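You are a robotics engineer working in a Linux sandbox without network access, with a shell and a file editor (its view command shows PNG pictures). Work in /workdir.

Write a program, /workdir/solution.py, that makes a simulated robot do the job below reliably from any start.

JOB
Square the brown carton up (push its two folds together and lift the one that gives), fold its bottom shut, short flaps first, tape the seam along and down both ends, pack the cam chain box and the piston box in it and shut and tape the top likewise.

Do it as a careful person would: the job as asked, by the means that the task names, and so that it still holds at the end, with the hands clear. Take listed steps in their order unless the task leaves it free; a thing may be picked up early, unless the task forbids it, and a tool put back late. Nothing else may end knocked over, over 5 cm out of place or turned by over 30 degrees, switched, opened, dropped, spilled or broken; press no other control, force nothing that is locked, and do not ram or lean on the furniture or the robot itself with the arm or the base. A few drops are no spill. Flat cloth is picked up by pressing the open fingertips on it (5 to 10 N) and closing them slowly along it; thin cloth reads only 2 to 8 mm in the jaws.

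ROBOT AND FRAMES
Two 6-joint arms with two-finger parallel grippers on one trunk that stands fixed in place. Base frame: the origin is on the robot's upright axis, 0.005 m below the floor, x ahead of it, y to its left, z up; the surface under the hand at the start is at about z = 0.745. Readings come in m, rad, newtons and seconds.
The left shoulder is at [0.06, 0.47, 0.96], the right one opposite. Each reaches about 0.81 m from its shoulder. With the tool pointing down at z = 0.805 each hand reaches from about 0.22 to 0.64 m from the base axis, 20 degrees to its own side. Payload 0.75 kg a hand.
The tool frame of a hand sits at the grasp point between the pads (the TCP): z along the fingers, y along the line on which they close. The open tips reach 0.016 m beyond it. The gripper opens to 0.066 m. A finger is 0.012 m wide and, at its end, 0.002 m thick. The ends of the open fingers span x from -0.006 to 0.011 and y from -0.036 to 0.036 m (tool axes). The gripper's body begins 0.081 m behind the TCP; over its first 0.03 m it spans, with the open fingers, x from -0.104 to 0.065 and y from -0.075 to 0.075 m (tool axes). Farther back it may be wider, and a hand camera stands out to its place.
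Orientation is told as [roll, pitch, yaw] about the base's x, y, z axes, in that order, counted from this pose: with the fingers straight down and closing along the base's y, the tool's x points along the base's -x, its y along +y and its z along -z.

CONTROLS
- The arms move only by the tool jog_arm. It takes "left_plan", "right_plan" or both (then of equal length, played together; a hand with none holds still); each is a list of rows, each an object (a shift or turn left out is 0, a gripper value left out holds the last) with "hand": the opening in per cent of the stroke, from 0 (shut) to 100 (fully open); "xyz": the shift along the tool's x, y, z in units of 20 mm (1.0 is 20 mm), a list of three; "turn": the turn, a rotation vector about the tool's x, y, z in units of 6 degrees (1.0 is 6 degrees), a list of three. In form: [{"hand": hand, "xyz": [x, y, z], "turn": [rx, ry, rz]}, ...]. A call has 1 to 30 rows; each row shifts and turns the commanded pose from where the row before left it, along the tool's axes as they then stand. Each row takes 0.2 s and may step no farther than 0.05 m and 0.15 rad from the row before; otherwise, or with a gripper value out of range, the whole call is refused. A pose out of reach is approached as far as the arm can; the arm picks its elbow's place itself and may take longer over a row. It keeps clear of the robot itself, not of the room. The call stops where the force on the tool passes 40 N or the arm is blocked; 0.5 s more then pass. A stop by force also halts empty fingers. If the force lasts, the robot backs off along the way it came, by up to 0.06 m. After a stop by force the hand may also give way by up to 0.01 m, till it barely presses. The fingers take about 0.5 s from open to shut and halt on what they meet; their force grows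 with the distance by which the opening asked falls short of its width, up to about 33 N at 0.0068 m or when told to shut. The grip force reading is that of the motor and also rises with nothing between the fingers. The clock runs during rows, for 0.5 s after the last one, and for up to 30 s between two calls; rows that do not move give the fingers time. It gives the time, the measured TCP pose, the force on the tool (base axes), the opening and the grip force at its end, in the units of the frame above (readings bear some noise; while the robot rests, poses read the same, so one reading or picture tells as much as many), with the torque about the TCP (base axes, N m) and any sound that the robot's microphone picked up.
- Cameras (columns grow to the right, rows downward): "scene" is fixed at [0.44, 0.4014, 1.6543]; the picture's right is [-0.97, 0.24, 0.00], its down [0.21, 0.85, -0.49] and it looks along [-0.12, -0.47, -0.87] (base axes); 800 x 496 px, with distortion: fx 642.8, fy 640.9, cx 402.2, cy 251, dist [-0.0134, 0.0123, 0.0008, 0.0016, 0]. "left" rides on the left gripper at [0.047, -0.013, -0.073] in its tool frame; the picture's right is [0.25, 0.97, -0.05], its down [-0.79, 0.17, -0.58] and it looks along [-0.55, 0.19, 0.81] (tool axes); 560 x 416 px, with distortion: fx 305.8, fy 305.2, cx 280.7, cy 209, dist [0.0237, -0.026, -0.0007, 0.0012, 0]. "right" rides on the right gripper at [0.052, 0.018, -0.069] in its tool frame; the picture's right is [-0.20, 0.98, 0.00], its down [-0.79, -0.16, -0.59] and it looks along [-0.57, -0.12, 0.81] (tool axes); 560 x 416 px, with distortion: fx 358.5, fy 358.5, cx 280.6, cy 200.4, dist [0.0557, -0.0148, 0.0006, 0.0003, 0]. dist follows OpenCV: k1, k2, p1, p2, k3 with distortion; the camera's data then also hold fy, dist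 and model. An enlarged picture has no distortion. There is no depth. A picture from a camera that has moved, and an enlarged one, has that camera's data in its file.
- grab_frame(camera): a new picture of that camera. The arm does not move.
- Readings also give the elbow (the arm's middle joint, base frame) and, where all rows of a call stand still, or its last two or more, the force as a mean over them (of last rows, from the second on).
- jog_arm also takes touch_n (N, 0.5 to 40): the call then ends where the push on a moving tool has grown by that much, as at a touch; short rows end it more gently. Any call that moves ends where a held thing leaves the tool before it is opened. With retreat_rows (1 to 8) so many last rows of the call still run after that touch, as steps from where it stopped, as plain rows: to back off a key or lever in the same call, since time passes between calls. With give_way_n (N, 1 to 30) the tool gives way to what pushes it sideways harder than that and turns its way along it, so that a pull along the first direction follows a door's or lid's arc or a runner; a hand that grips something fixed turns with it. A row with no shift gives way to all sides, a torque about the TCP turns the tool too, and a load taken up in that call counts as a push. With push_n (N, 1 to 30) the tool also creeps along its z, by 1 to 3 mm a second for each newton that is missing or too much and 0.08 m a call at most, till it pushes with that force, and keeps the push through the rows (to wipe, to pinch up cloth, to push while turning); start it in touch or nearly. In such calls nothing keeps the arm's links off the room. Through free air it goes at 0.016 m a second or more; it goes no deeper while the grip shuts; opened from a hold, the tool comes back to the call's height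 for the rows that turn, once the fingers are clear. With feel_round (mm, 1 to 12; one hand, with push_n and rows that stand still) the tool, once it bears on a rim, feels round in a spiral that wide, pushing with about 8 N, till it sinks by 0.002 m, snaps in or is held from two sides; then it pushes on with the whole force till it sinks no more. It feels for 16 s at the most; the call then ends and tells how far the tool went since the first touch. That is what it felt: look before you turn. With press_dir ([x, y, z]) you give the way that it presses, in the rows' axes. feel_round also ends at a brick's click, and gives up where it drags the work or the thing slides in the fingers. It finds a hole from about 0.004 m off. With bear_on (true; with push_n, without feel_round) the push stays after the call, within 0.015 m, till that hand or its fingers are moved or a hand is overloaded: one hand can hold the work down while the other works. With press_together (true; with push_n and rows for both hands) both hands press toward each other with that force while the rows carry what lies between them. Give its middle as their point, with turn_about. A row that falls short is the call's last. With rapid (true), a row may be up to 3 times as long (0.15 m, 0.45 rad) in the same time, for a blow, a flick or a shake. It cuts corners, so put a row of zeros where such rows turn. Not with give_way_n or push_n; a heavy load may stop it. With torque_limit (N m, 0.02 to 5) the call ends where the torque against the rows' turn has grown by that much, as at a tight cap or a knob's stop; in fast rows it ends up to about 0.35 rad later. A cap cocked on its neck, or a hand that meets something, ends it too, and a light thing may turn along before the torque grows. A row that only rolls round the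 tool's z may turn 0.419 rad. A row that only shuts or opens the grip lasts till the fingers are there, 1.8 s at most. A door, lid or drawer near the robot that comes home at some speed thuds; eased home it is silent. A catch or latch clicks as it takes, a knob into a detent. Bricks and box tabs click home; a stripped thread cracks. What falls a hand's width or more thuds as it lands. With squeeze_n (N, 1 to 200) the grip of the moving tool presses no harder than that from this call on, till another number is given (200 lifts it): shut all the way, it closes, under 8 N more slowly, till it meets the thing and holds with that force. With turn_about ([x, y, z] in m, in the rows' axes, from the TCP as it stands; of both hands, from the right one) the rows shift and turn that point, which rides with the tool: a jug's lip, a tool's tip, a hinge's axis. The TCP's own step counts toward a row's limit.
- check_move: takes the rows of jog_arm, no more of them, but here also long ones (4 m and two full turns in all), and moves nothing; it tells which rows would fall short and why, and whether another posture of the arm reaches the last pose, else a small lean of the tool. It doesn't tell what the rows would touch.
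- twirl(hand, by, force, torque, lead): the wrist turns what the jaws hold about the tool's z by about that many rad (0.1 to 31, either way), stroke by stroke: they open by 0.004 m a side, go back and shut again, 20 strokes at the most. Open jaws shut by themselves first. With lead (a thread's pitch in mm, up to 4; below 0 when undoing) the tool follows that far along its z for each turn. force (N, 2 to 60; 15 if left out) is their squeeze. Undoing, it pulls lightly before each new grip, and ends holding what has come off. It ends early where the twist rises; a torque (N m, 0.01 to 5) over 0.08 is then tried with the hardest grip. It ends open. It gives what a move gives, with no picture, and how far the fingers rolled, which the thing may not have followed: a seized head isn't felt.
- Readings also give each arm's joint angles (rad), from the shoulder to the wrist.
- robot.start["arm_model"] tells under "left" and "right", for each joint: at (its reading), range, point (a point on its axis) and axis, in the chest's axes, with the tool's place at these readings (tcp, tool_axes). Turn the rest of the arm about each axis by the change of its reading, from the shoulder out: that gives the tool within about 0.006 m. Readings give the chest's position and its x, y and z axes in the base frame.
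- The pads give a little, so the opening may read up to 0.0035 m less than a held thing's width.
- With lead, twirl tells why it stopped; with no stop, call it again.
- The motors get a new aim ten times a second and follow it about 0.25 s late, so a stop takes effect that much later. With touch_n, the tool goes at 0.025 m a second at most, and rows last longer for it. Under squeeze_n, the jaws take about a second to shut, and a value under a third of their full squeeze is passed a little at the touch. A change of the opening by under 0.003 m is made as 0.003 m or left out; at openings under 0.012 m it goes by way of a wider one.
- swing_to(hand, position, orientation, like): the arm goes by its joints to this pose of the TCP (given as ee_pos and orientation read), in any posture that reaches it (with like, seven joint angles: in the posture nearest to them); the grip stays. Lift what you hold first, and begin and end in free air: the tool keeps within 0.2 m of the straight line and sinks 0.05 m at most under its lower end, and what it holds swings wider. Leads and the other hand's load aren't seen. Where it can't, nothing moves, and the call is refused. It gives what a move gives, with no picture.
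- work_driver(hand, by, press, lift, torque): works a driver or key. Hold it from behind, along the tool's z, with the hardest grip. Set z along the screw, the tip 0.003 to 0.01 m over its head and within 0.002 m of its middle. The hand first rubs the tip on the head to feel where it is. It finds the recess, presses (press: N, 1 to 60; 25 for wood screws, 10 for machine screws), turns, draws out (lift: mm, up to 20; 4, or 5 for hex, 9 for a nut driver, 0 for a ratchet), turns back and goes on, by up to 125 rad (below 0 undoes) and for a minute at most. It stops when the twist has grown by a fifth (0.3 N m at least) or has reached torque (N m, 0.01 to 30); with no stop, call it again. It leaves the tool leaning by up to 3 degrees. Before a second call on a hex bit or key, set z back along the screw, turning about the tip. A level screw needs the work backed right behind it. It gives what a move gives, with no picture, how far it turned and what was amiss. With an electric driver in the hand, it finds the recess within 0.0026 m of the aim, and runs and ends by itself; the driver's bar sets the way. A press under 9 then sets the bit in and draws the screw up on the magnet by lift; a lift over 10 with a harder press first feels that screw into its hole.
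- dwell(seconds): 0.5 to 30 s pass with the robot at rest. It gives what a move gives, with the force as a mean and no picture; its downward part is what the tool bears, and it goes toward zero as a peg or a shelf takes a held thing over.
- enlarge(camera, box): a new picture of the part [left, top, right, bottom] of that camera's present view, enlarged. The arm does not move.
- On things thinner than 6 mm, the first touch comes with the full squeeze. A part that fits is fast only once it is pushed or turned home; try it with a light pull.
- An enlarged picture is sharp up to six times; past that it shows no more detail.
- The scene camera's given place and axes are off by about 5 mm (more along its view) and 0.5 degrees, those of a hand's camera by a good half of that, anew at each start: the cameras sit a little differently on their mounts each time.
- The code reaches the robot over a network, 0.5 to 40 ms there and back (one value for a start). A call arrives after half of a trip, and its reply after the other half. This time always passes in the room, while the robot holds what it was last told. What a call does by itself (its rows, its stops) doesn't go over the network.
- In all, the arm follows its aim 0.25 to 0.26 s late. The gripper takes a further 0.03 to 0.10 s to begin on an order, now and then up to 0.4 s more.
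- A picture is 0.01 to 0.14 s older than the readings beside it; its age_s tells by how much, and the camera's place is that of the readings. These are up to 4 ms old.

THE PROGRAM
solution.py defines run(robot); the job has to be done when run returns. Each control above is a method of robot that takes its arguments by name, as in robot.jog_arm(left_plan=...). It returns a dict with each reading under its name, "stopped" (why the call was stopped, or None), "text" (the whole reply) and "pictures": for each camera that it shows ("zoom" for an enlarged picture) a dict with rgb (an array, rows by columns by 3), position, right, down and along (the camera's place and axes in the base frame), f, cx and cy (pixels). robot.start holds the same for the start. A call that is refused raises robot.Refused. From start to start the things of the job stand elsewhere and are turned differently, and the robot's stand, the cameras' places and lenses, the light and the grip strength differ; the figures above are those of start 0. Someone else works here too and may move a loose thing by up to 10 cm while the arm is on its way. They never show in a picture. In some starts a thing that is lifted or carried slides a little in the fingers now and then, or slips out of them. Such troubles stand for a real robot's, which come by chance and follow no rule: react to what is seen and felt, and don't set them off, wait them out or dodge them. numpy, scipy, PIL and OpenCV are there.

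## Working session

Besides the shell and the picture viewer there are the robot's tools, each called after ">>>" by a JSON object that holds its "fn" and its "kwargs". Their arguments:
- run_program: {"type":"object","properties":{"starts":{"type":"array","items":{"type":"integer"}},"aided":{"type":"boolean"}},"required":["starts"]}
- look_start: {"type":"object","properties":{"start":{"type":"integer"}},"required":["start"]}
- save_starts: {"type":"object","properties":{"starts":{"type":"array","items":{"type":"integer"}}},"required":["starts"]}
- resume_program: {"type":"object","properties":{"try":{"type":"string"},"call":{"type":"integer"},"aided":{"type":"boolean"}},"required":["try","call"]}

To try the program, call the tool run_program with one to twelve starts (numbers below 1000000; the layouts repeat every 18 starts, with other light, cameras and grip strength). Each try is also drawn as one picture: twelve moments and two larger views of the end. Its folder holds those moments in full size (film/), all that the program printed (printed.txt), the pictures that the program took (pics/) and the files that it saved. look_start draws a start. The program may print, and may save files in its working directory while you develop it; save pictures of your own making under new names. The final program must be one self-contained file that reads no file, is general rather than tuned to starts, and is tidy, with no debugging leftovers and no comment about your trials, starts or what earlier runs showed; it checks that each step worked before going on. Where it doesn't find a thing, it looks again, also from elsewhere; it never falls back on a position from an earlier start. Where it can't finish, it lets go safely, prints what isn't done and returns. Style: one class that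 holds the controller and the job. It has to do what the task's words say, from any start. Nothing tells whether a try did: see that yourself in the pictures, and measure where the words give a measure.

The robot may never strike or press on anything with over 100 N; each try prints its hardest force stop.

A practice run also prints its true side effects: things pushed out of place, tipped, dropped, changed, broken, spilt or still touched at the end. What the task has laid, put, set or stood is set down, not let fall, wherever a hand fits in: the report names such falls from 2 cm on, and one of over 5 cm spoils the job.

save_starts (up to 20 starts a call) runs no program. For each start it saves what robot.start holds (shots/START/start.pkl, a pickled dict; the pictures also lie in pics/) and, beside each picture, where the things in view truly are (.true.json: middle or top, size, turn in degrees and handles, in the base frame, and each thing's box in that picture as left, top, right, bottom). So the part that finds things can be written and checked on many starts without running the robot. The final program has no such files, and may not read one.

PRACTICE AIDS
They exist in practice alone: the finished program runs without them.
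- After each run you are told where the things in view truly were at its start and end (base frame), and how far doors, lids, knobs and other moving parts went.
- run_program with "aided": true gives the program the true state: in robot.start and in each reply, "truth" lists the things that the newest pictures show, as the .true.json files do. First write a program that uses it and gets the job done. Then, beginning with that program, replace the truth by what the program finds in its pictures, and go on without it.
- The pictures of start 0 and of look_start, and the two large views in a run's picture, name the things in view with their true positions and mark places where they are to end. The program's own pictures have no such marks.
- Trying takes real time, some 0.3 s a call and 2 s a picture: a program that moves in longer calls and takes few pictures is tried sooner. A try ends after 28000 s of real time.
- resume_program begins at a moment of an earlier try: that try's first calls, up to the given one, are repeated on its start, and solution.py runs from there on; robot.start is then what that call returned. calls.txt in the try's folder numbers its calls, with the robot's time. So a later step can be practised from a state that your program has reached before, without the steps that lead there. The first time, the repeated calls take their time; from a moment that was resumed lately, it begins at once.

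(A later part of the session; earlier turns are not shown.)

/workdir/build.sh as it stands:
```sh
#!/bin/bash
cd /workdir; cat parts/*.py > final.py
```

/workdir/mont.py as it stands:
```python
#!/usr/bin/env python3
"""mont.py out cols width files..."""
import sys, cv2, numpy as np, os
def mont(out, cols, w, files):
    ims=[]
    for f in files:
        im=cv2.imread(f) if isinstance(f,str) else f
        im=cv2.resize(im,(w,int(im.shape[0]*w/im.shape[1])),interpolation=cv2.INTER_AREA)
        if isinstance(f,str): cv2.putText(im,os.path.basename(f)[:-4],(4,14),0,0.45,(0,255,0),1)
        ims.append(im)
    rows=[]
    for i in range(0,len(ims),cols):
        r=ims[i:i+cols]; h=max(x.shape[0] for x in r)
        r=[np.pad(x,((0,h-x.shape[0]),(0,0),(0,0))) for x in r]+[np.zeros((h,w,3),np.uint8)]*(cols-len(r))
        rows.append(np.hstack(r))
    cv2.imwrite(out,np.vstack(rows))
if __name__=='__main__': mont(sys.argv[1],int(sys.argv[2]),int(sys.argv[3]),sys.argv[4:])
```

>>> {"fn": "run_program", "kwargs": {"starts": [134,135,136,137,138,139,140,141,142,143,144,145]}}

```text
start 134: the program ran to its end; ended at 637 s after 319 calls; force stops 2, the hardest at 40 N; side effects: none; picture: runs/101_start134/film.png
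truly, at the start (base frame, m): brown carton middle [0.419, -0.091, 0.752], turned -81.0 degrees; cam chain box middle [0.359, 0.222, 0.763], turned -66.0 degrees; brown carton inside top [0.374, -0.098, 0.838], turned -81.0 degrees; piston box middle [0.459, 0.171, 0.774], turned 125.0 degrees; brown carton left bottom flap middle [0.324, -0.071, 0.758], turned to 0.0 degrees (shut 90.0, open 0.0); brown carton front bottom flap middle [0.326, -0.106, 0.752], turned to 0.0 degrees (shut 90.0, open 0.0); brown carton left wall middle [0.413, -0.056, 0.758], turned to 2.0 degrees (shut 90.0, open 0.0); brown carton back bottom flap middle [0.353, -0.274, 0.761], turned to 0.0 degrees (shut 90.0, open 0.0); brown carton right bottom flap middle [0.362, -0.308, 0.755], turned to -0.0 degrees (shut 90.0, open 0.0); brown carton back wall middle [0.445, -0.259, 0.761], turned to 178.0 degrees (shut 90.0, open 0.0); brown carton left top flap middle [0.502, -0.042, 0.758], turned to 0.0 degrees (shut 90.0, open 0.0); brown carton front top flap middle [0.511, -0.076, 0.752], turned to 0.0 degrees (shut 90.0, open 0.0); brown carton right wall middle [0.451, -0.294, 0.755], turned to 2.0 degrees (shut 90.0, open 0.0); brown carton back top flap middle [0.538, -0.244, 0.761], turned to 0.0 degrees (shut 90.0, open 0.0); brown carton right top flap middle [0.54, -0.279, 0.755], turned to -0.0 degrees (shut 90.0, open 0.0)
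truly, at the end (base frame, m): brown carton middle [0.403, 0.087, 0.752], turned -89.0 degrees; cam chain box middle [0.372, 0.263, 0.763], turned -72.0 degrees; brown carton inside top [0.359, 0.087, 0.838], turned -89.0 degrees; piston box middle [0.595, 0.235, 0.774], turned 106.0 degrees; red tape gun middle [0.489, -0.483, 0.779], turned 31.0 degrees; blue towel tub middle [0.558, 0.457, 0.782], turned -85.0 degrees
truly, parts that move: brown carton left bottom flap turns from 90 (shut) to 0 (open) degrees: 0 at the start, 0 to 0 on the way, 0 at the end; brown carton front bottom flap turns from 90 (shut) to 0 (open) degrees: 0 at the start, 0 to 0 on the way, 0 at the end; brown carton left wall turns from 90 (shut) to 0 (open) degrees: 2 at the start, 2 to 2 on the way, 2 at the end; brown carton back bottom flap turns from 90 (shut) to 0 (open) degrees: 0 at the start, 0 to 0 on the way, 0 at the end; brown carton right bottom flap turns from 90 (shut) to 0 (open) degrees: -0 at the start, -0 to -0 on the way, -0 at the end; brown carton back wall turns from 90 (shut) to 0 (open) degrees: 178 at the start, 178 to 178 on the way, 178 at the end; brown carton left top flap turns from 90 (shut) to 0 (open) degrees: 0 at the start, 0 to 0 on the way, 0 at the end; brown carton front top flap turns from 90 (shut) to 0 (open) degrees: 0 at the start, 0 to 0 on the way, 0 at the end
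Trouble: there is no room for the cam chain box.
Trouble: there is no room for the cam chain box.
Trouble: there is no room for the cam chain box.
Trouble: there is no room for the cam chain box.
Trouble: the folds do not give.
Trouble: the folds do not give.
Trouble: a move was stopped (stopped in row 9 (left hand): the force on the tool passed its limit at 40 N (the readings are from after the stop); the commanded pose is now the measured one).
Trouble: a move was stopped (stopped in row 9 (left hand): the force on the tool passed its limit at 40 N (the readings are from after the stop); the commanded pose is now the measured one).
Not done: squaring the carton up; standing it bottom up; folding the bottom's short flaps; shutting and taping the bottom; laying it on its side; standing it top up; packing the cam chain box; packing the piston box; folding the top's short flaps; shutting and taping the top.

start 135: the program ran to its end; ended at 1500 s after 758 calls; force stops 0; side effects: none; picture: runs/101_start135/film.png
truly, at the start (base frame, m): brown carton middle [0.443, -0.109, 0.743], turned -85.0 degrees; cam chain box middle [0.352, 0.145, 0.755], turned 153.0 degrees; brown carton inside top [0.398, -0.114, 0.83], turned -85.0 degrees; piston box middle [0.432, 0.219, 0.767], turned -69.0 degrees; brown carton left bottom flap middle [0.35, -0.083, 0.75], turned to 0.0 degrees (shut 90.0, open 0.0); brown carton front bottom flap middle [0.349, -0.118, 0.743], turned to 0.0 degrees (shut 90.0, open 0.0); brown carton left wall middle [0.439, -0.074, 0.75], turned to 2.0 degrees (shut 90.0, open 0.0); brown carton back bottom flap middle [0.365, -0.287, 0.753], turned to 0.0 degrees (shut 90.0, open 0.0); brown carton back wall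 middle [0.458, -0.279, 0.753], turned to 178.0 degrees (shut 90.0, open 0.0); brown carton right bottom flap middle [0.372, -0.322, 0.746], turned to -0.0 degrees (shut 90.0, open 0.0); brown carton left top flap middle [0.529, -0.066, 0.75], turned to 0.0 degrees (shut 90.0, open 0.0); brown carton front top flap middle [0.536, -0.101, 0.743], turned to 0.0 degrees (shut 90.0, open 0.0); brown carton right wall middle [0.461, -0.314, 0.746], turned to 2.0 degrees (shut 90.0, open 0.0); brown carton back top flap middle [0.552, -0.27, 0.753], turned to 0.0 degrees (shut 90.0, open 0.0); brown carton right top flap middle [0.551, -0.305, 0.746], turned to -0.0 degrees (shut 90.0, open 0.0)
truly, at the end (base frame, m): brown carton middle [0.461, -0.013, 0.794], turned -49.0 degrees
truly, parts that move: brown carton left bottom flap turns from 90 (shut) to 0 (open) degrees: 0 at the start, 0 to 147.5 on the way, 89.7 at the end; brown carton front bottom flap turns from 90 (shut) to 0 (open) degrees: 0 at the start, 0 to 90.3 on the way, 90 at the end; brown carton left wall turns from 90 (shut) to 0 (open) degrees: 2 at the start, 2 to 132.1 on the way, 88.1 at the end; brown carton back bottom flap turns from 90 (shut) to 0 (open) degrees: 0 at the start, 0 to 90.3 on the way, 90 at the end; brown carton back wall turns from 90 (shut) to 0 (open) degrees: 178 at the start, 47.9 to 178 on the way, 91.9 at the end; brown carton right bottom flap turns from 90 (shut) to 0 (open) degrees: -0 at the start, -0 to 147.6 on the way, 89.7 at the end; brown carton left top flap turns from 90 (shut) to 0 (open) degrees: 0 at the start, 0 to 151.5 on the way, 92.5 at the end; brown carton front top flap turns from 90 (shut) to 0 (open) degrees: 0 at the start, 0 to 90.3 on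 the way, 90.3 at the end
The carton is packed and taped.

start 136: the program ran to its end; ended at 1488 s after 737 calls; force stops 0; side effects: none; picture: runs/101_start136/film.png
truly, at the start (base frame, m): brown carton middle [0.312, -0.116, 0.738], turned -95.0 degrees; cam chain box middle [0.375, 0.271, 0.75], turned 168.0 degrees; brown carton inside top [0.267, -0.112, 0.825], turned -95.0 degrees; piston box middle [0.533, 0.183, 0.761], turned -110.0 degrees; brown carton back top flap middle [0.391, -0.293, 0.748], turned to 0.0 degrees (shut 90.0, open 0.0); brown carton back wall middle [0.297, -0.285, 0.748], turned to 178.0 degrees (shut 90.0, open 0.0); brown carton front top flap middle [0.405, -0.124, 0.738], turned to 0.0 degrees (shut 90.0, open 0.0); brown carton left top flap middle [0.404, -0.089, 0.745], turned to 0.0 degrees (shut 90.0, open 0.0); brown carton left wall middle [0.315, -0.081, 0.745], turned to 2.0 degrees (shut 90.0, open 0.0); brown carton back bottom flap middle [0.204, -0.277, 0.748], turned to 0.0 degrees (shut 90.0, open 0.0); brown carton front bottom flap middle [0.218, -0.108, 0.738], turned to 0.0 degrees (shut 90.0, open 0.0); brown carton left bottom flap middle [0.225, -0.073, 0.745], turned to 0.0 degrees (shut 90.0, open 0.0); carton leaflet middle [0.66, -0.109, 0.869], turned -98.0 degrees; red tape gun middle [0.374, -0.474, 0.765], turned -24.0 degrees
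truly, at the end (base frame, m): brown carton middle [0.408, -0.032, 0.789], turned -52.0 degrees; blue work t-shirt middle [0.418, -0.725, 0.782], its own corners (two of the hem, then the upper outer ends) [[0.355, -0.811, 0.738], [0.379, -0.785, 0.738], [0.435, -0.828, 0.766], [0.422, -0.824, 0.74]], the middle of its top edge [0.452, -0.673, 0.815], 12% lying open; red tape gun middle [0.373, -0.473, 0.765], turned -25.0 degrees
truly, parts that move: brown carton back top flap turns from 90 (shut) to 0 (open) degrees: 0 at the start, -2.8 to 90.3 on the way, 90.2 at the end; brown carton back wall turns from 90 (shut) to 0 (open) degrees: 178 at the start, 46.4 to 178 on the way, 92.1 at the end; brown carton front top flap turns from 90 (shut) to 0 (open) degrees: 0 at the start, 0 to 90.3 on the way, 90.3 at the end; brown carton left top flap turns from 90 (shut) to 0 (open) degrees: 0 at the start, 0 to 150.2 on the way, 91.6 at the end; brown carton left wall turns from 90 (shut) to 0 (open) degrees: 2 at the start, 2 to 133.6 on the way, 87.9 at the end; brown carton back bottom flap turns from 90 (shut) to 0 (open) degrees: 0 at the start, 0 to 90.3 on the way, 90 at the end; brown carton front bottom flap turns from 90 (shut) to 0 (open) degrees: 0 at the start, 0 to 90.3 on the way, 90 at the end; brown carton left bottom flap turns from 90 (shut) to 0 (open) degrees: 0 at the start, 0 to 150 on the way, 89.7 at the end
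The carton is packed and taped.

start 137: the program ran to its end; ended at 1499 s after 736 calls; force stops 0; side effects: none; picture: runs/101_start137/film.png
truly, at the start (base frame, m): brown carton middle [0.381, -0.018, 0.737], turned -85.0 degrees; cam chain box middle [0.256, 0.292, 0.749], turned -129.0 degrees; brown carton inside top [0.337, -0.023, 0.824], turned -85.0 degrees; piston box middle [0.37, 0.272, 0.761], turned 125.0 degrees; brown carton left bottom flap middle [0.289, 0.008, 0.744], turned to 0.0 degrees (shut 90.0, open 0.0); brown carton front bottom flap middle [0.288, -0.027, 0.737], turned to 0.0 degrees (shut 90.0, open 0.0); brown carton back bottom flap middle [0.304, -0.196, 0.747], turned to 0.0 degrees (shut 90.0, open 0.0); brown carton left top flap middle [0.468, 0.025, 0.744], turned to 0.0 degrees (shut 90.0, open 0.0); brown carton left wall middle [0.378, 0.017, 0.744], turned to 2.0 degrees (shut 90.0, open 0.0); brown carton back wall middle [0.398, -0.187, 0.747], turned to 178.0 degrees (shut 90.0, open 0.0); brown carton right bottom flap middle [0.311, -0.231, 0.74], turned to -0.0 degrees (shut 90.0, open 0.0); brown carton front top flap middle [0.475, -0.009, 0.737], turned to 0.0 degrees (shut 90.0, open 0.0); brown carton right wall middle [0.401, -0.223, 0.74], turned to 2.0 degrees (shut 90.0, open 0.0); brown carton back top flap middle [0.491, -0.178, 0.747], turned to 0.0 degrees (shut 90.0, open 0.0); blue towel tub middle [0.433, 0.574, 0.765], turned -75.0 degrees; yellow towel middle [0.459, 0.583, 0.766], its own corners [[0.422, 0.566, 0.74], [0.383, 0.484, 0.759], [0.429, 0.525, 0.768], [0.51, 0.718, 0.762]], 25% lying open
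truly, at the end (base frame, m): brown carton middle [0.463, -0.02, 0.788], turned -49.0 degrees; yellow towel middle [0.459, 0.583, 0.766], its own corners [[0.422, 0.566, 0.74], [0.383, 0.484, 0.759], [0.429, 0.525, 0.768], [0.51, 0.718, 0.762]], 25% lying open; blue towel tub middle [0.433, 0.574, 0.765], turned -75.0 degrees
truly, parts that move: brown carton left bottom flap turns from 90 (shut) to 0 (open) degrees: 0 at the start, 0 to 149.2 on the way, 89.7 at the end; brown carton front bottom flap turns from 90 (shut) to 0 (open) degrees: 0 at the start, 0 to 90.3 on the way, 90 at the end; brown carton back bottom flap turns from 90 (shut) to 0 (open) degrees: 0 at the start, 0 to 90.3 on the way, 90 at the end; brown carton left top flap turns from 90 (shut) to 0 (open) degrees: 0 at the start, 0 to 153.4 on the way, 93.7 at the end; brown carton left wall turns from 90 (shut) to 0 (open) degrees: 2 at the start, 2 to 132 on the way, 88 at the end; brown carton back wall turns from 90 (shut) to 0 (open) degrees: 178 at the start, 48 to 178 on the way, 92 at the end; brown carton right bottom flap turns from 90 (shut) to 0 (open) degrees: -0 at the start, -0 to 147.7 on the way, 89.7 at the end; brown carton front top flap turns from 90 (shut) to 0 (open) degrees: 0 at the start, 0 to 90.3 on the way, 90.3 at the end
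Trouble: the cam chain box is no longer where it was.
The carton is packed and taped.

start 138: the program ran to its end; ended at 1459 s after 740 calls; force stops 0; side effects: none; picture: runs/101_start138/film.png
truly, at the start (base frame, m): brown carton middle [0.467, -0.086, 0.747], turned -106.0 degrees; cam chain box middle [0.379, 0.217, 0.759], turned 36.0 degrees; brown carton inside top [0.424, -0.073, 0.833], turned -106.0 degrees; piston box middle [0.533, 0.221, 0.771], turned 130.0 degrees; brown carton back bottom flap middle [0.329, -0.222, 0.757], turned to 0.0 degrees (shut 90.0, open 0.0); brown carton front bottom flap middle [0.377, -0.06, 0.747], turned to 0.0 degrees (shut 90.0, open 0.0); brown carton left bottom flap middle [0.39, -0.027, 0.754], turned to 0.0 degrees (shut 90.0, open 0.0); brown carton back wall middle [0.419, -0.249, 0.757], turned to 178.0 degrees (shut 90.0, open 0.0); brown carton left wall middle [0.477, -0.052, 0.754], turned to 2.0 degrees (shut 90.0, open 0.0); brown carton back top flap middle [0.509, -0.276, 0.757], turned to 0.0 degrees (shut 90.0, open 0.0); brown carton front top flap middle [0.557, -0.113, 0.747], turned to 0.0 degrees (shut 90.0, open 0.0); brown carton left top flap middle [0.563, -0.078, 0.754], turned to 0.0 degrees (shut 90.0, open 0.0)
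truly, at the end (base frame, m): brown carton middle [0.47, -0.01, 0.797], turned -49.0 degrees; red tape gun middle [0.502, -0.475, 0.774], turned -1.0 degrees
truly, parts that move: brown carton back bottom flap turns from 90 (shut) to 0 (open) degrees: 0 at the start, 0 to 90.3 on the way, 90 at the end; brown carton front bottom flap turns from 90 (shut) to 0 (open) degrees: 0 at the start, 0 to 90.3 on the way, 90 at the end; brown carton left bottom flap turns from 90 (shut) to 0 (open) degrees: 0 at the start, 0 to 147.2 on the way, 89.7 at the end; brown carton back wall turns from 90 (shut) to 0 (open) degrees: 178 at the start, 48 to 178 on the way, 92.1 at the end; brown carton left wall turns from 90 (shut) to 0 (open) degrees: 2 at the start, 2 to 132 on the way, 87.9 at the end; brown carton back top flap turns from 90 (shut) to 0 (open) degrees: 0 at the start, -2.9 to 90.3 on the way, 90.2 at the end; brown carton front top flap turns from 90 (shut) to 0 (open) degrees: 0 at the start, 0 to 90.3 on the way, 90.3 at the end; brown carton left top flap turns from 90 (shut) to 0 (open) degrees: 0 at the start, 0 to 151.4 on the way, 92.4 at the end
The carton is packed and taped.

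start 139: the program ran to its end; ended at 1455 s after 734 calls; force stops 0; side effects: none; picture: runs/101_start139/film.png
truly, at the start (base frame, m): brown carton middle [0.37, -0.101, 0.746], turned -62.0 degrees; cam chain box middle [0.327, 0.134, 0.757], turned -176.0 degrees; brown carton inside top [0.331, -0.121, 0.832], turned -62.0 degrees; piston box middle [0.442, 0.165, 0.769], turned 172.0 degrees; brown carton back wall middle [0.45, -0.251, 0.755], turned to 178.0 degrees (shut 90.0, open 0.0); brown carton back bottom flap middle [0.367, -0.295, 0.755], turned to 0.0 degrees (shut 90.0, open 0.0); brown carton right wall middle [0.466, -0.282, 0.749], turned to 2.0 degrees (shut 90.0, open 0.0); brown carton right bottom flap middle [0.387, -0.324, 0.749], turned to -0.0 degrees (shut 90.0, open 0.0); brown carton back top flap middle [0.533, -0.207, 0.755], turned to 0.0 degrees (shut 90.0, open 0.0); brown carton left top flap middle [0.433, -0.027, 0.753], turned to 0.0 degrees (shut 90.0, open 0.0); brown carton right top flap middle [0.546, -0.239, 0.749], turned to -0.0 degrees (shut 90.0, open 0.0); brown carton front bottom flap middle [0.287, -0.145, 0.746], turned to 0.0 degrees (shut 90.0, open 0.0); brown carton left wall middle [0.353, -0.07, 0.753], turned to 2.0 degrees (shut 90.0, open 0.0); brown carton left bottom flap middle [0.274, -0.112, 0.753], turned to 0.0 degrees (shut 90.0, open 0.0); brown carton front top flap middle [0.453, -0.057, 0.746], turned to 0.0 degrees (shut 90.0, open 0.0); red tape gun middle [0.531, -0.483, 0.773], turned 21.0 degrees
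truly, at the end (base frame, m): brown carton middle [0.461, -0.02, 0.796], turned -50.0 degrees; red tape gun middle [0.53, -0.476, 0.773], turned 22.0 degrees
truly, parts that move: brown carton back wall turns from 90 (shut) to 0 (open) degrees: 178 at the start, 48.6 to 178 on the way, 92.2 at the end; brown carton back bottom flap turns from 90 (shut) to 0 (open) degrees: 0 at the start, 0 to 90.3 on the way, 90 at the end; brown carton right wall turns from 90 (shut) to 0 (open) degrees: 2 at the start, 2 to 131.4 on the way, 87.8 at the end; brown carton right bottom flap turns from 90 (shut) to 0 (open) degrees: -0 at the start, -0 to 147.8 on the way, 89.7 at the end; brown carton back top flap turns from 90 (shut) to 0 (open) degrees: 0 at the start, -2.2 to 90.3 on the way, 90.2 at the end; brown carton left top flap turns from 90 (shut) to 0 (open) degrees: 0 at the start, 0 to 153.5 on the way, 93.8 at the end; brown carton right top flap turns from 90 (shut) to 0 (open) degrees: -0 at the start, -0 to 147.9 on the way, 90.2 at the end; brown carton front bottom flap turns from 90 (shut) to 0 (open) degrees: 0 at the start, 0 to 90.3 on the way, 90 at the end
The carton is packed and taped.

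start 140: the program ran to its end; ended at 1476 s after 729 calls; force stops 0; side effects: none; picture: runs/101_start140/film.png
truly, at the start (base frame, m): brown carton middle [0.39, -0.14, 0.749], turned -87.0 degrees; cam chain box middle [0.37, 0.198, 0.761], turned -102.0 degrees; piston box middle [0.479, 0.224, 0.773], turned -32.0 degrees; brown carton back top flap middle [0.492, -0.306, 0.759], turned to 0.0 degrees (shut 90.0, open 0.0); brown carton back wall middle [0.398, -0.31, 0.759], turned to 178.0 degrees (shut 90.0, open 0.0); brown carton back bottom flap middle [0.305, -0.314, 0.759], turned to 0.0 degrees (shut 90.0, open 0.0); brown carton front top flap middle [0.484, -0.136, 0.749], turned to 0.0 degrees (shut 90.0, open 0.0); brown carton left top flap middle [0.479, -0.101, 0.756], turned to 0.0 degrees (shut 90.0, open 0.0); brown carton left wall middle [0.389, -0.105, 0.756], turned to 2.0 degrees (shut 90.0, open 0.0); brown carton front bottom flap middle [0.297, -0.145, 0.749], turned to 0.0 degrees (shut 90.0, open 0.0); red tape gun middle [0.438, -0.503, 0.776], turned -14.0 degrees; brown carton left bottom flap middle [0.299, -0.109, 0.756], turned to 0.0 degrees (shut 90.0, open 0.0); carton leaflet middle [0.775, -0.204, 0.88], turned -101.0 degrees
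truly, at the end (base frame, m): brown carton middle [0.461, -0.012, 0.8], turned -49.0 degrees; red tape gun middle [0.44, -0.501, 0.776], turned -14.0 degrees; blue work t-shirt middle [0.591, -0.744, 0.793], its own corners (two of the hem, then the upper outer ends) [[0.542, -0.839, 0.749], [0.563, -0.809, 0.749], [0.624, -0.843, 0.778], [0.61, -0.841, 0.751]], the middle of its top edge [0.616, -0.688, 0.826], 12% lying open
truly, parts that move: brown carton back top flap turns from 90 (shut) to 0 (open) degrees: 0 at the start, -1.4 to 90.3 on the way, 90.2 at the end; brown carton back wall turns from 90 (shut) to 0 (open) degrees: 178 at the start, 49.6 to 178 on the way, 92.1 at the end; brown carton back bottom flap turns from 90 (shut) to 0 (open) degrees: 0 at the start, 0 to 90.3 on the way, 90 at the end; brown carton front top flap turns from 90 (shut) to 0 (open) degrees: 0 at the start, 0 to 90.3 on the way, 90.3 at the end; brown carton left top flap turns from 90 (shut) to 0 (open) degrees: 0 at the start, 0 to 150.9 on the way, 92.1 at the end; brown carton left wall turns from 90 (shut) to 0 (open) degrees: 2 at the start, 2 to 130.4 on the way, 87.9 at the end; brown carton front bottom flap turns from 90 (shut) to 0 (open) degrees: 0 at the start, 0 to 90.3 on the way, 90 at the end; brown carton left bottom flap turns from 90 (shut) to 0 (open) degrees: 0 at the start, 0 to 148.7 on the way, 89.7 at the end
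The carton is packed and taped.

start 141: the program ran to its end; ended at 1467 s after 746 calls; force stops 0; side effects: none; picture: runs/101_start141/film.png
truly, at the start (base frame, m): brown carton middle [0.433, -0.11, 0.735], turned -84.0 degrees; cam chain box middle [0.446, 0.224, 0.747], turned 14.0 degrees; brown carton inside top [0.389, -0.115, 0.822], turned -84.0 degrees; piston box middle [0.571, 0.158, 0.758], turned 150.0 degrees; brown carton front bottom flap middle [0.34, -0.119, 0.735], turned to 0.0 degrees (shut 90.0, open 0.0); brown carton left bottom flap middle [0.34, -0.084, 0.742], turned to 0.0 degrees (shut 90.0, open 0.0); brown carton back bottom flap middle [0.356, -0.288, 0.745], turned to 0.0 degrees (shut 90.0, open 0.0); brown carton left wall middle [0.43, -0.075, 0.742], turned to 2.0 degrees (shut 90.0, open 0.0); brown carton back wall middle [0.449, -0.279, 0.745], turned to 178.0 degrees (shut 90.0, open 0.0); brown carton left top flap middle [0.519, -0.067, 0.742], turned to 0.0 degrees (shut 90.0, open 0.0); brown carton front top flap middle [0.526, -0.101, 0.735], turned to 0.0 degrees (shut 90.0, open 0.0); brown carton back top flap middle [0.543, -0.27, 0.745], turned to 0.0 degrees (shut 90.0, open 0.0)
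truly, at the end (base frame, m): brown carton middle [0.47, -0.013, 0.786], turned -49.0 degrees; blue work t-shirt middle [0.54, -0.748, 0.779], its own corners (two of the hem, then the upper outer ends) [[0.478, -0.835, 0.735], [0.502, -0.808, 0.735], [0.558, -0.851, 0.764], [0.545, -0.847, 0.737]], the middle of its top edge [0.573, -0.695, 0.812], 12% lying open; red tape gun middle [0.505, -0.488, 0.763], turned 9.0 degrees
truly, parts that move: brown carton front bottom flap turns from 90 (shut) to 0 (open) degrees: 0 at the start, 0 to 90.3 on the way, 90 at the end; brown carton left bottom flap turns from 90 (shut) to 0 (open) degrees: 0 at the start, 0 to 151.2 on the way, 89.7 at the end; brown carton back bottom flap turns from 90 (shut) to 0 (open) degrees: 0 at the start, 0 to 90.3 on the way, 90 at the end; brown carton left wall turns from 90 (shut) to 0 (open) degrees: 2 at the start, 2 to 132.4 on the way, 87.8 at the end; brown carton back wall turns from 90 (shut) to 0 (open) degrees: 178 at the start, 47.6 to 178 on the way, 92.2 at the end; brown carton left top flap turns from 90 (shut) to 0 (open) degrees: 0 at the start, 0 to 151.8 on the way, 92.7 at the end; brown carton front top flap turns from 90 (shut) to 0 (open) degrees: 0 at the start, 0 to 90.3 on the way, 90.3 at the end; brown carton back top flap turns from 90 (shut) to 0 (open) degrees: 0 at the start, -1.5 to 90.3 on the way, 90.2 at the end
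Trouble: the cam chain box is no longer where it was.
The carton is packed and taped.

start 142: the program ran to its end; ended at 1486 s after 741 calls; force stops 0; side effects: none; picture: runs/101_start142/film.png
truly, at the start (base frame, m): brown carton middle [0.411, -0.143, 0.75], turned -78.0 degrees; cam chain box middle [0.353, 0.13, 0.761], turned 103.0 degrees; brown carton inside top [0.368, -0.152, 0.837], turned -78.0 degrees; piston box middle [0.489, 0.237, 0.773], turned 22.0 degrees; brown carton front bottom flap middle [0.32, -0.163, 0.75], turned to 0.0 degrees (shut 90.0, open 0.0); brown carton left bottom flap middle [0.316, -0.128, 0.757], turned to 0.0 degrees (shut 90.0, open 0.0); brown carton left wall middle [0.404, -0.108, 0.757], turned to 2.0 degrees (shut 90.0, open 0.0); brown carton back bottom flap middle [0.356, -0.329, 0.76], turned to 0.0 degrees (shut 90.0, open 0.0); brown carton back wall middle [0.448, -0.309, 0.76], turned to 178.0 degrees (shut 90.0, open 0.0); brown carton right bottom flap middle [0.368, -0.362, 0.753], turned to -0.0 degrees (shut 90.0, open 0.0); brown carton right wall middle [0.455, -0.343, 0.753], turned to 2.0 degrees (shut 90.0, open 0.0); brown carton left top flap middle [0.491, -0.089, 0.757], turned to 0.0 degrees (shut 90.0, open 0.0); brown carton front top flap middle [0.503, -0.122, 0.75], turned to 0.0 degrees (shut 90.0, open 0.0); brown carton back top flap middle [0.539, -0.288, 0.76], turned to 0.0 degrees (shut 90.0, open 0.0); brown carton right top flap middle [0.543, -0.323, 0.753], turned to -0.0 degrees (shut 90.0, open 0.0); red tape gun middle [0.466, -0.508, 0.777], turned -24.0 degrees
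truly, at the end (base frame, m): brown carton middle [0.465, -0.017, 0.801], turned -50.0 degrees; red tape gun middle [0.467, -0.507, 0.777], turned -24.0 degrees; blue work t-shirt middle [0.492, -0.757, 0.794], its own corners (two of the hem, then the upper outer ends) [[0.433, -0.846, 0.75], [0.457, -0.818, 0.75], [0.514, -0.859, 0.779], [0.5, -0.856, 0.752]], the middle of its top edge [0.524, -0.702, 0.826], 12% lying open
truly, parts that move: brown carton front bottom flap turns from 90 (shut) to 0 (open) degrees: 0 at the start, 0 to 90.3 on the way, 90 at the end; brown carton left bottom flap turns from 90 (shut) to 0 (open) degrees: 0 at the start, -0.8 to 150.5 on the way, 89.7 at the end; brown carton left wall turns from 90 (shut) to 0 (open) degrees: 2 at the start, 2 to 131.9 on the way, 87.9 at the end; brown carton back bottom flap turns from 90 (shut) to 0 (open) degrees: 0 at the start, 0 to 90.3 on the way, 90 at the end; brown carton back wall turns from 90 (shut) to 0 (open) degrees: 178 at the start, 48.1 to 178 on the way, 92.1 at the end; brown carton right bottom flap turns from 90 (shut) to 0 (open) degrees: -0 at the start, -0 to 147.4 on the way, 89.7 at the end; brown carton right wall turns from 90 (shut) to 0 (open) degrees: 2 at the start, 2 to 131.9 on the way, 87.9 at the end; brown carton left top flap turns from 90 (shut) to 0 (open) degrees: 0 at the start, 0 to 155 on the way, 94.7 at the end
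The carton is packed and taped.

start 143: the program ran to its end; ended at 1494 s after 753 calls; force stops 0; side effects: none; picture: runs/101_start143/film.png
truly, at the start (base frame, m): cam chain box middle [0.485, 0.074, 0.743], turned -92.0 degrees; brown carton inside top [0.402, -0.134, 0.818], turned -94.0 degrees; piston box middle [0.594, 0.092, 0.755], turned 120.0 degrees; brown carton front bottom flap middle [0.353, -0.13, 0.732], turned to 0.0 degrees (shut 90.0, open 0.0); brown carton left bottom flap middle [0.359, -0.096, 0.739], turned to 0.0 degrees (shut 90.0, open 0.0); brown carton back bottom flap middle [0.34, -0.3, 0.742], turned to 0.0 degrees (shut 90.0, open 0.0); brown carton left wall middle [0.449, -0.103, 0.739], turned to 2.0 degrees (shut 90.0, open 0.0); brown carton right bottom flap middle [0.341, -0.335, 0.735], turned to -0.0 degrees (shut 90.0, open 0.0); brown carton back wall middle [0.433, -0.307, 0.742], turned to 178.0 degrees (shut 90.0, open 0.0); brown carton right wall middle [0.431, -0.342, 0.735], turned to 2.0 degrees (shut 90.0, open 0.0); brown carton left top flap middle [0.539, -0.11, 0.739], turned to 0.0 degrees (shut 90.0, open 0.0); brown carton front top flap middle [0.54, -0.145, 0.732], turned to 0.0 degrees (shut 90.0, open 0.0); brown carton back top flap middle [0.527, -0.314, 0.742], turned to 0.0 degrees (shut 90.0, open 0.0); brown carton right top flap middle [0.52, -0.349, 0.735], turned to -0.0 degrees (shut 90.0, open 0.0)
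truly, at the end (base frame, m): brown carton middle [0.462, -0.01, 0.782], turned -49.0 degrees; red tape gun middle [0.405, -0.571, 0.759], turned 6.0 degrees
truly, parts that move: brown carton front bottom flap turns from 90 (shut) to 0 (open) degrees: 0 at the start, 0 to 90.3 on the way, 90 at the end; brown carton left bottom flap turns from 90 (shut) to 0 (open) degrees: 0 at the start, -0.1 to 148.2 on the way, 89.7 at the end; brown carton back bottom flap turns from 90 (shut) to 0 (open) degrees: 0 at the start, 0 to 90.3 on the way, 90 at the end; brown carton left wall turns from 90 (shut) to 0 (open) degrees: 2 at the start, 2 to 132.3 on the way, 87.8 at the end; brown carton right bottom flap turns from 90 (shut) to 0 (open) degrees: -0 at the start, -0 to 147.8 on the way, 89.7 at the end; brown carton back wall turns from 90 (shut) to 0 (open) degrees: 178 at the start, 47.7 to 178 on the way, 92.2 at the end; brown carton right wall turns from 90 (shut) to 0 (open) degrees: 2 at the start, 2 to 132.3 on the way, 87.8 at the end; brown carton left top flap turns from 90 (shut) to 0 (open) degrees: 0 at the start, 0 to 151.8 on the way, 92.7 at the end
The carton is packed and taped.

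start 144: the program ran to its end; ended at 1455 s after 737 calls; force stops 0; side effects: none; picture: runs/101_start144/film.png
truly, at the start (base frame, m): brown carton middle [0.364, -0.133, 0.747], turned -97.0 degrees; cam chain box middle [0.354, 0.149, 0.759], turned -94.0 degrees; brown carton inside top [0.32, -0.128, 0.834], turned -97.0 degrees; piston box middle [0.491, 0.141, 0.77], turned 86.0 degrees; brown carton back wall middle [0.345, -0.302, 0.757], turned to 178.0 degrees (shut 90.0, open 0.0); brown carton back top flap middle [0.438, -0.313, 0.757], turned to 0.0 degrees (shut 90.0, open 0.0); brown carton back bottom flap middle [0.251, -0.291, 0.757], turned to 0.0 degrees (shut 90.0, open 0.0); brown carton left wall middle [0.368, -0.098, 0.754], turned to 2.0 degrees (shut 90.0, open 0.0); brown carton front top flap middle [0.458, -0.144, 0.747], turned to 0.0 degrees (shut 90.0, open 0.0); brown carton front bottom flap middle [0.271, -0.122, 0.747], turned to 0.0 degrees (shut 90.0, open 0.0); brown carton left top flap middle [0.458, -0.108, 0.754], turned to 0.0 degrees (shut 90.0, open 0.0); brown carton left bottom flap middle [0.279, -0.087, 0.754], turned to 0.0 degrees (shut 90.0, open 0.0); carton leaflet middle [0.67, -0.22, 0.878], turned -119.0 degrees; red tape gun middle [0.394, -0.51, 0.774], turned 25.0 degrees
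truly, at the end (base frame, m): brown carton middle [0.412, -0.025, 0.798], turned -50.0 degrees; red tape gun middle [0.395, -0.508, 0.774], turned 24.0 degrees; blue work t-shirt middle [0.473, -0.783, 0.791], its own corners (two of the hem, then the upper outer ends) [[0.414, -0.872, 0.747], [0.437, -0.844, 0.747], [0.495, -0.885, 0.776], [0.481, -0.882, 0.749]], the middle of its top edge [0.504, -0.729, 0.824], 12% lying open
truly, parts that move: brown carton back wall turns from 90 (shut) to 0 (open) degrees: 178 at the start, 46.8 to 178 on the way, 92.1 at the end; brown carton back top flap turns from 90 (shut) to 0 (open) degrees: 0 at the start, -2.8 to 90.3 on the way, 90.2 at the end; brown carton back bottom flap turns from 90 (shut) to 0 (open) degrees: 0 at the start, 0 to 90.3 on the way, 90 at the end; brown carton left wall turns from 90 (shut) to 0 (open) degrees: 2 at the start, 2 to 133.2 on the way, 87.9 at the end; brown carton front top flap turns from 90 (shut) to 0 (open) degrees: 0 at the start, 0 to 90.4 on the way, 90.4 at the end; brown carton front bottom flap turns from 90 (shut) to 0 (open) degrees: 0 at the start, 0 to 90.3 on the way, 90 at the end; brown carton left top flap turns from 90 (shut) to 0 (open) degrees: 0 at the start, 0 to 153.6 on the way, 93.8 at the end; brown carton left bottom flap turns from 90 (shut) to 0 (open) degrees: 0 at the start, 0 to 150.3 on the way, 89.7 at the end
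The carton is packed and taped.

start 145: the program ran to its end; ended at 1527 s after 749 calls; force stops 0; side effects: none; picture: runs/101_start145/film.png
truly, at the start (base frame, m): brown carton middle [0.497, -0.258, 0.749], turned -125.0 degrees; cam chain box middle [0.376, 0.102, 0.76], turned 91.0 degrees; brown carton inside top [0.461, -0.232, 0.835], turned -125.0 degrees; piston box middle [0.536, 0.017, 0.772], turned 150.0 degrees; brown carton back wall middle [0.398, -0.397, 0.758], turned to 178.0 degrees (shut 90.0, open 0.0); brown carton back top flap middle [0.475, -0.451, 0.758], turned to 0.0 degrees (shut 90.0, open 0.0); brown carton back bottom flap middle [0.322, -0.342, 0.758], turned to 0.0 degrees (shut 90.0, open 0.0); brown carton left wall middle [0.517, -0.23, 0.755], turned to 2.0 degrees (shut 90.0, open 0.0); brown carton front top flap middle [0.573, -0.313, 0.749], turned to 0.0 degrees (shut 90.0, open 0.0); brown carton front bottom flap middle [0.42, -0.204, 0.749], turned to 0.0 degrees (shut 90.0, open 0.0); brown carton left top flap middle [0.591, -0.282, 0.755], turned to 0.0 degrees (shut 90.0, open 0.0); brown carton left bottom flap middle [0.444, -0.177, 0.755], turned to 0.0 degrees (shut 90.0, open 0.0); carton leaflet middle [0.78, -0.328, 0.879], turned -108.0 degrees; red tape gun middle [0.447, -0.693, 0.776], turned 27.0 degrees
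truly, at the end (base frame, m): brown carton middle [0.46, -0.015, 0.799], turned -49.0 degrees; red tape gun middle [0.45, -0.691, 0.776], turned 27.0 degrees
truly, parts that move: brown carton back wall turns from 90 (shut) to 0 (open) degrees: 178 at the start, 49 to 178 on the way, 91.9 at the end; brown carton back top flap turns from 90 (shut) to 0 (open) degrees: 0 at the start, -1.7 to 90.3 on the way, 90.2 at the end; brown carton back bottom flap turns from 90 (shut) to 0 (open) degrees: 0 at the start, 0 to 90.3 on the way, 90 at the end; brown carton left wall turns from 90 (shut) to 0 (open) degrees: 2 at the start, 2 to 131 on the way, 88.1 at the end; brown carton front top flap turns from 90 (shut) to 0 (open) degrees: 0 at the start, 0 to 90.3 on the way, 90.3 at the end; brown carton front bottom flap turns from 90 (shut) to 0 (open) degrees: 0 at the start, 0 to 90.3 on the way, 90 at the end; brown carton left top flap turns from 90 (shut) to 0 (open) degrees: 0 at the start, 0 to 153 on the way, 93.4 at the end; brown carton left bottom flap turns from 90 (shut) to 0 (open) degrees: 0 at the start, 0 to 148.9 on the way, 89.7 at the end
The carton is packed and taped.
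```

View /workdir/runs/101_start134/film.png

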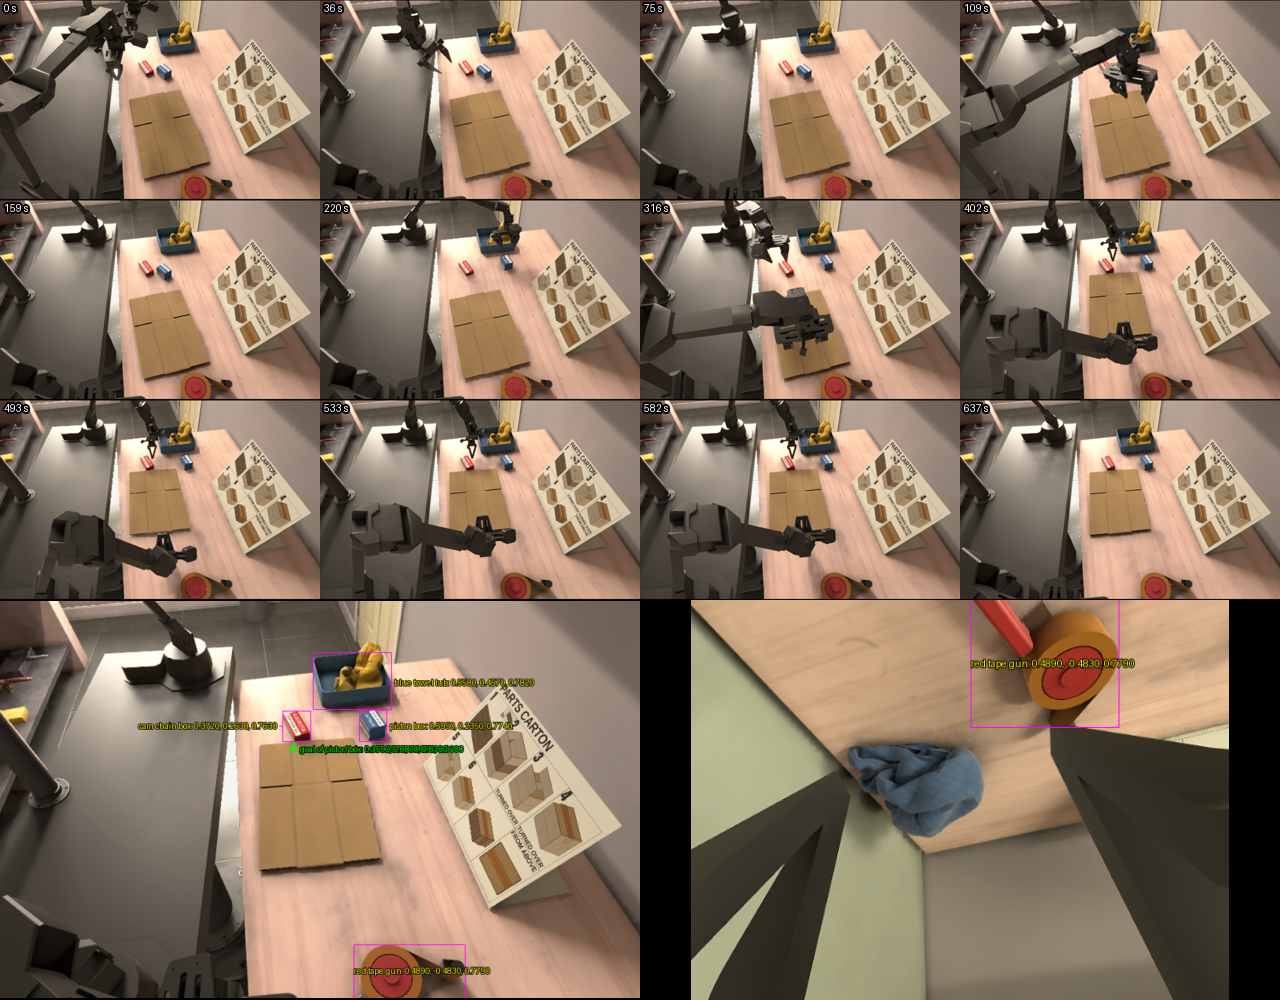

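```bash
cd /workdir; cat t_park2.py; cat t_park.py; cat vw.py; ls -d runs/*start8 runs/*start26 runs/*start44 runs/*start62 runs/*start98 runs/*start116
```

```text
"""t_park2.py RUN..: parking places now against those used in the run"""
from vw import *
for d in [d for a in sys.argv[1:] for d in sorted(glob.glob(f'runs/{a}*'))]:
    M=marks(d[5:]); c=ctl(M[0]); old=next((m for m in M if m['corner']>5),M[-1])['blocks']; o=''; t=time.time()
    for n in list(BOXES)[::-1]:
        if not c.is_aside(c.blocks[n]):
            w=c.box_grasp(c.blocks[n],(18,0,30,42)); lean=np.arccos(-w[0][1][2,2])/D
            try: k=len(c.parkings(n,next(b for b in BOXES if b!=n))); c.blocks[n]=b=c.parking(n)
            except RuntimeError as e: o+=' NO ROOM'; continue
            dn=level(b[0])+(c.table+b[2][2]+.009)*Z,frame(toward(-Z,b[1][:,0],lean),-b[1][:,0]); q5=[inverse(c.base['left'],shifted(dn,z*Z))[0][4]/D for z in np.linspace(0,.1,11)]
            o+=f' | {n[0]} lean{lean:.0f} n{k} q5 {min(q5):.0f} '+fm(b[0][:2]*1e3)+(' was '+fm(old[n][0][:2]*1e3) if norm(old[n][0]-b[0])>.01 else '')
    print(d[5:],int(d.split('start')[1])%18,o,f'{time.time()-t:.0f}s',flush=True)
"""t_park.py N..: plan view of the table map and the parking places (states from t_survey)"""
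from vw import *
ims=[]
for a in sys.argv[1:]:
    c=ctl(marks(a)[0] if '_' in a else pickle.load(open(f'/tmp/st_{a}.pkl','rb')),Dev); c.DRY=False
    im=np.full((330,520,3),255,'u1'); px=lambda P:np.c_[(.75-P[:,1])*500,(.8-P[:,0])*500].astype(int)
    def rect(b,col): cv2.polylines(im,[cv2.convexHull(px(placed(box_shape(b[2]),b)[0][:,0]))],True,col)
    for p in px(c.taken): cv2.circle(im,p,1,(120,120,120),-1)
    for n in ('carton','leaflet',*BOXES): rect(c.blocks[n],(0,160,0))
    if c.T('tub'): rect(tblock(c.T('tub')),(255,0,0))
    if hasattr(c,'work_room'):
        for b in c.work_room(): rect(b,(0,200,255))
    t=time.time(); o=''
    for n in list(BOXES)[::-1]:
        if not c.is_aside(c.blocks[n]):
            try: c.blocks[n]=b=c.parking(n); rect(b,(0,0,255)); o+=n[0]+fm(b[0][:2]*1e3)
            except RuntimeError as e: o+=str(e)
    cv2.putText(im,f'{a} x{c.bench_x:.3f} {o} {time.time()-t:.0f}s',(5,322),0,.5,(0,0,0)); ims.append(im)
mont('view/a.png',3,480,ims)
"""recorded views: load(run) -> list of (view, state, stack); ctl(state) -> controller"""
import os; os.system('/workdir/build.sh')
from dev import *
from mont import mont
def load(run):
    o=[]
    for v,st,stack in loadall(glob.glob(f'/workdir/runs/{run}*/views.pkl')[0] if '_' not in run else f'/workdir/runs/{run}/views.pkl'):
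        v=SimpleNamespace(**v)
        for k in ('rgb','filled','clear'): setattr(v,k,cv2.imdecode(getattr(v,k),-1))
        v.st,v.stack,v.edges,v.near=st,stack,None,.33; o.append(v)
    return o
def ctl(st,cls=CartonPacker):
    c=cls.__new__(cls); c.base=dict(DRAWN_BASE); c.__dict__.update(copy.deepcopy(st))
    if isinstance(c.taken,np.ndarray): c.taken=KDTree(level(c.taken))
    return c
def marks(run): return loadall(f'/workdir/runs/{run}/marks.pkl')
def TT(st,name): return next((t for n,t in st['TT'].items() if n.endswith(name)),None)
def bgr(v,mask=True):
    im=v.rgb[...,::-1].copy()
    if mask: cv2.drawContours(im,cv2.findContours(v.clear,cv2.RETR_LIST,1)[0],-1,(255,0,255),1)
    return im
def dots(im,v,P,col=(0,255,0),k=1,o=0):
    for p in ((project(v,P)[0]-o+.5)*k-.5).round().astype(int):
        if 0<=p[0]<im.shape[1] and 0<=p[1]<im.shape[0]: im[p[1],p[0]]=col
    return im
def ortho(v,o,a,b,w,h,res):
    xs,ys=np.meshgrid(np.arange(-w,w,res),np.arange(-h,h,res)); px=project(v,o+xs[...,None]*a+ys[...,None]*b)[0].astype('f4')
    im=cv2.remap(v.rgb[...,::-1],px[...,0],px[...,1],cv2.INTER_CUBIC)
    for t in np.arange(-.3,.3,.01):
        n=round(t*100); L=10 if n%5==0 else 4
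        cv2.line(im,(round((t+w)/res),0),(round((t+w)/res),L),(0,255,0)); cv2.line(im,(0,round((t+h)/res)),(L,round((t+h)/res)),(0,255,0))
        if n%5==0: cv2.putText(im,str(n),(round((t+w)/res),22),0,.35,(0,255,0)); cv2.putText(im,str(n),(12,round((t+h)/res)),0,.35,(0,255,0))
    return im
def surveyed(run):
    V=[v for v in load(run) if 'survey' in v.stack]; st=marks(run)[0]; c=ctl(st)
    for v in V: c.locate(v)
    return V,st,c
def draw(v,shape=None,edges=True):
    im=bgr(v,False)
    if edges: im[edge_distances(v).min(0)==0]=(255,255,0)
    if shape is not None:
        sh,way,w,sl=sighted(v,shape); e=project(v,shape[0][sh,:2])[0]; near,cl=support(v,e[:,0],way,2.2*sl); e[:,0]=2*e[:,0]-e[:,1]
        for (a,b),n,c in zip(e,near,cl):
            if c: cv2.line(im,(a*16).astype(int),(b*16).astype(int),(0,255,0) if n>0 else (0,0,255),1,8,4)
    return im
def groups(run):
    """consecutive views taken in the same innermost job method"""
    G=[]
    for v in load(run):
        key=tuple(n for n in v.stack if n not in('f','view_from','snap','close_up','look','<listcomp>','attempt','run','<lambda>'))
        if G and G[-1][0]==key and G[-1][1][-1].camera!='scene': G[-1][1].append(v)
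        else: G.append((key,[v]))
    return G
def crop(im,v,p,r):
    u,d=project(v,p); w=int(r*v.focal[0]/d); return cv2.getRectSubPix(im,(2*w,int(1.5*w)),tuple(map(float,u)))
def stock(run):
    """calibrated survey of a run: controller, above, aslant, points (cached)"""
    V=[v for v in load(run) if 'survey' in v.stack]; V=V[:[v.camera for v in V].index('scene')+1]; c=ctl(V[-1].st,Dev); c.DRY=False; c.line=''
    top=[v for v in V if 'overview' in v.stack or v.camera=='scene']; rest=[v for v in V if not any(v is t for t in top)]; f=f'/tmp/cal_{run}.pkl'
    if not os.path.exists(f): P=c.calibrate(top+rest); pickle.dump((P,c.offset,c.base,c.mount,[(v.eye,v.axes) for v in V]),open(f,'wb'))
    P,c.offset,c.base,c.mount,E=pickle.load(open(f,'rb'))
    for v,e in zip(V,E): v.eye,v.axes=e
    return c,top,rest,P
runs/080_start8
runs/084_start26
runs/086_start8
runs/087_start62
runs/097_start98
runs/098_start98
runs/099_start116ls: cannot access 'runs/*start44': No such file or directory
```

```bash
cd /workdir; sed -i 's/px(c.taken)/px(c.taken.data)/' t_park.py; python3 t_park.py 086_start8 087_start62 099_start116 098_start98 084_start26 2>&1 | tail -3; timeout 550 python3 t_park2.py 099 100
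```

```text
099_start102 12  | c lean18 n80 q5 8 (370 360) 3s
099_start103 13  | p lean18 n80 q5 36 (520 255) | c lean18 n80 q5 13 (340 405) 8s
099_start104 14  | p lean18 n80 q5 33 (520 225) | c lean18 n80 q5 14 (355 360) 9s
099_start105 15  | p lean18 n80 q5 42 (580 195) was (550 315) | c lean18 n80 q5 36 (505 315) was (580 195) 7s
099_start106 16  | p lean18 n43 q5 55 (580 210) | c lean18 n80 q5 8 (370 390) 8s
099_start107 17  | p lean42 n80 q5 26 (565 210) was (565 285) | c lean18 n80 q5 34 (490 315) was (475 375) 7s
099_start108 0  | p lean18 n80 q5 55 (535 135) | c lean18 n80 q5 34 (445 255) 8s
099_start109 1  | p lean42 n80 q5 11 (520 195) | c lean18 n7 q5 30 (535 285) was (520 285) 7s
099_start110 2  | p lean18 n80 q5 42 (490 210) | c lean18 n80 q5 14 (340 330) 6s
099_start114 6  | p lean18 n80 q5 38 (520 210) | c lean18 n42 q5 13 (340 345) 6s
099_start116 8  | p lean18 n66 q5 55 (580 225) | c lean18 n16 q5 15 (370 405) 7s
099_start117 9  | p lean18 n21 q5 54 (580 225) | c lean18 n80 q5 12 (340 390) 8s
100_start103 13  | p lean18 n80 q5 36 (520 255) | c lean18 n80 q5 13 (340 405) 8s
100_start111 3  | c lean18 n80 q5 13 (430 360) 3s
100_start112 4  | p lean18 n80 q5 49 (535 195) was (565 180) | c lean18 n80 q5 16 (445 330) 7s
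100_start113 5  | p lean18 n80 q5 34 (520 195) | c lean18 n80 q5 13 (340 330) 8s
100_start115 7  | p lean42 n59 q5 11 (520 255) | c lean18 n3 q5 14 (355 330) 7s
100_start118 10  | c lean18 n80 q5 32 (460 300) 3s
100_start119 11  | p lean18 n80 q5 28 (520 285) 3s
100_start121 13  | p lean18 n64 q5 54 (580 225) | c lean18 n80 q5 13 (340 405) 8s
100_start125 17  | p lean42 n80 q5 44 (565 195) | c lean18 n80 q5 34 (490 300) 6s
100_start127 1  | p lean42 n80 q5 11 (520 195) | c lean18 n7 q5 30 (535 285) was (520 300) 9s
100_start132 6  | p lean18 n80 q5 38 (520 210) | c lean18 n41 q5 13 (340 345) 7s
100_start133 7  | p lean42 n68 q5 25 (520 195) | c lean18 n10 q5 27 (520 300) 7s
```

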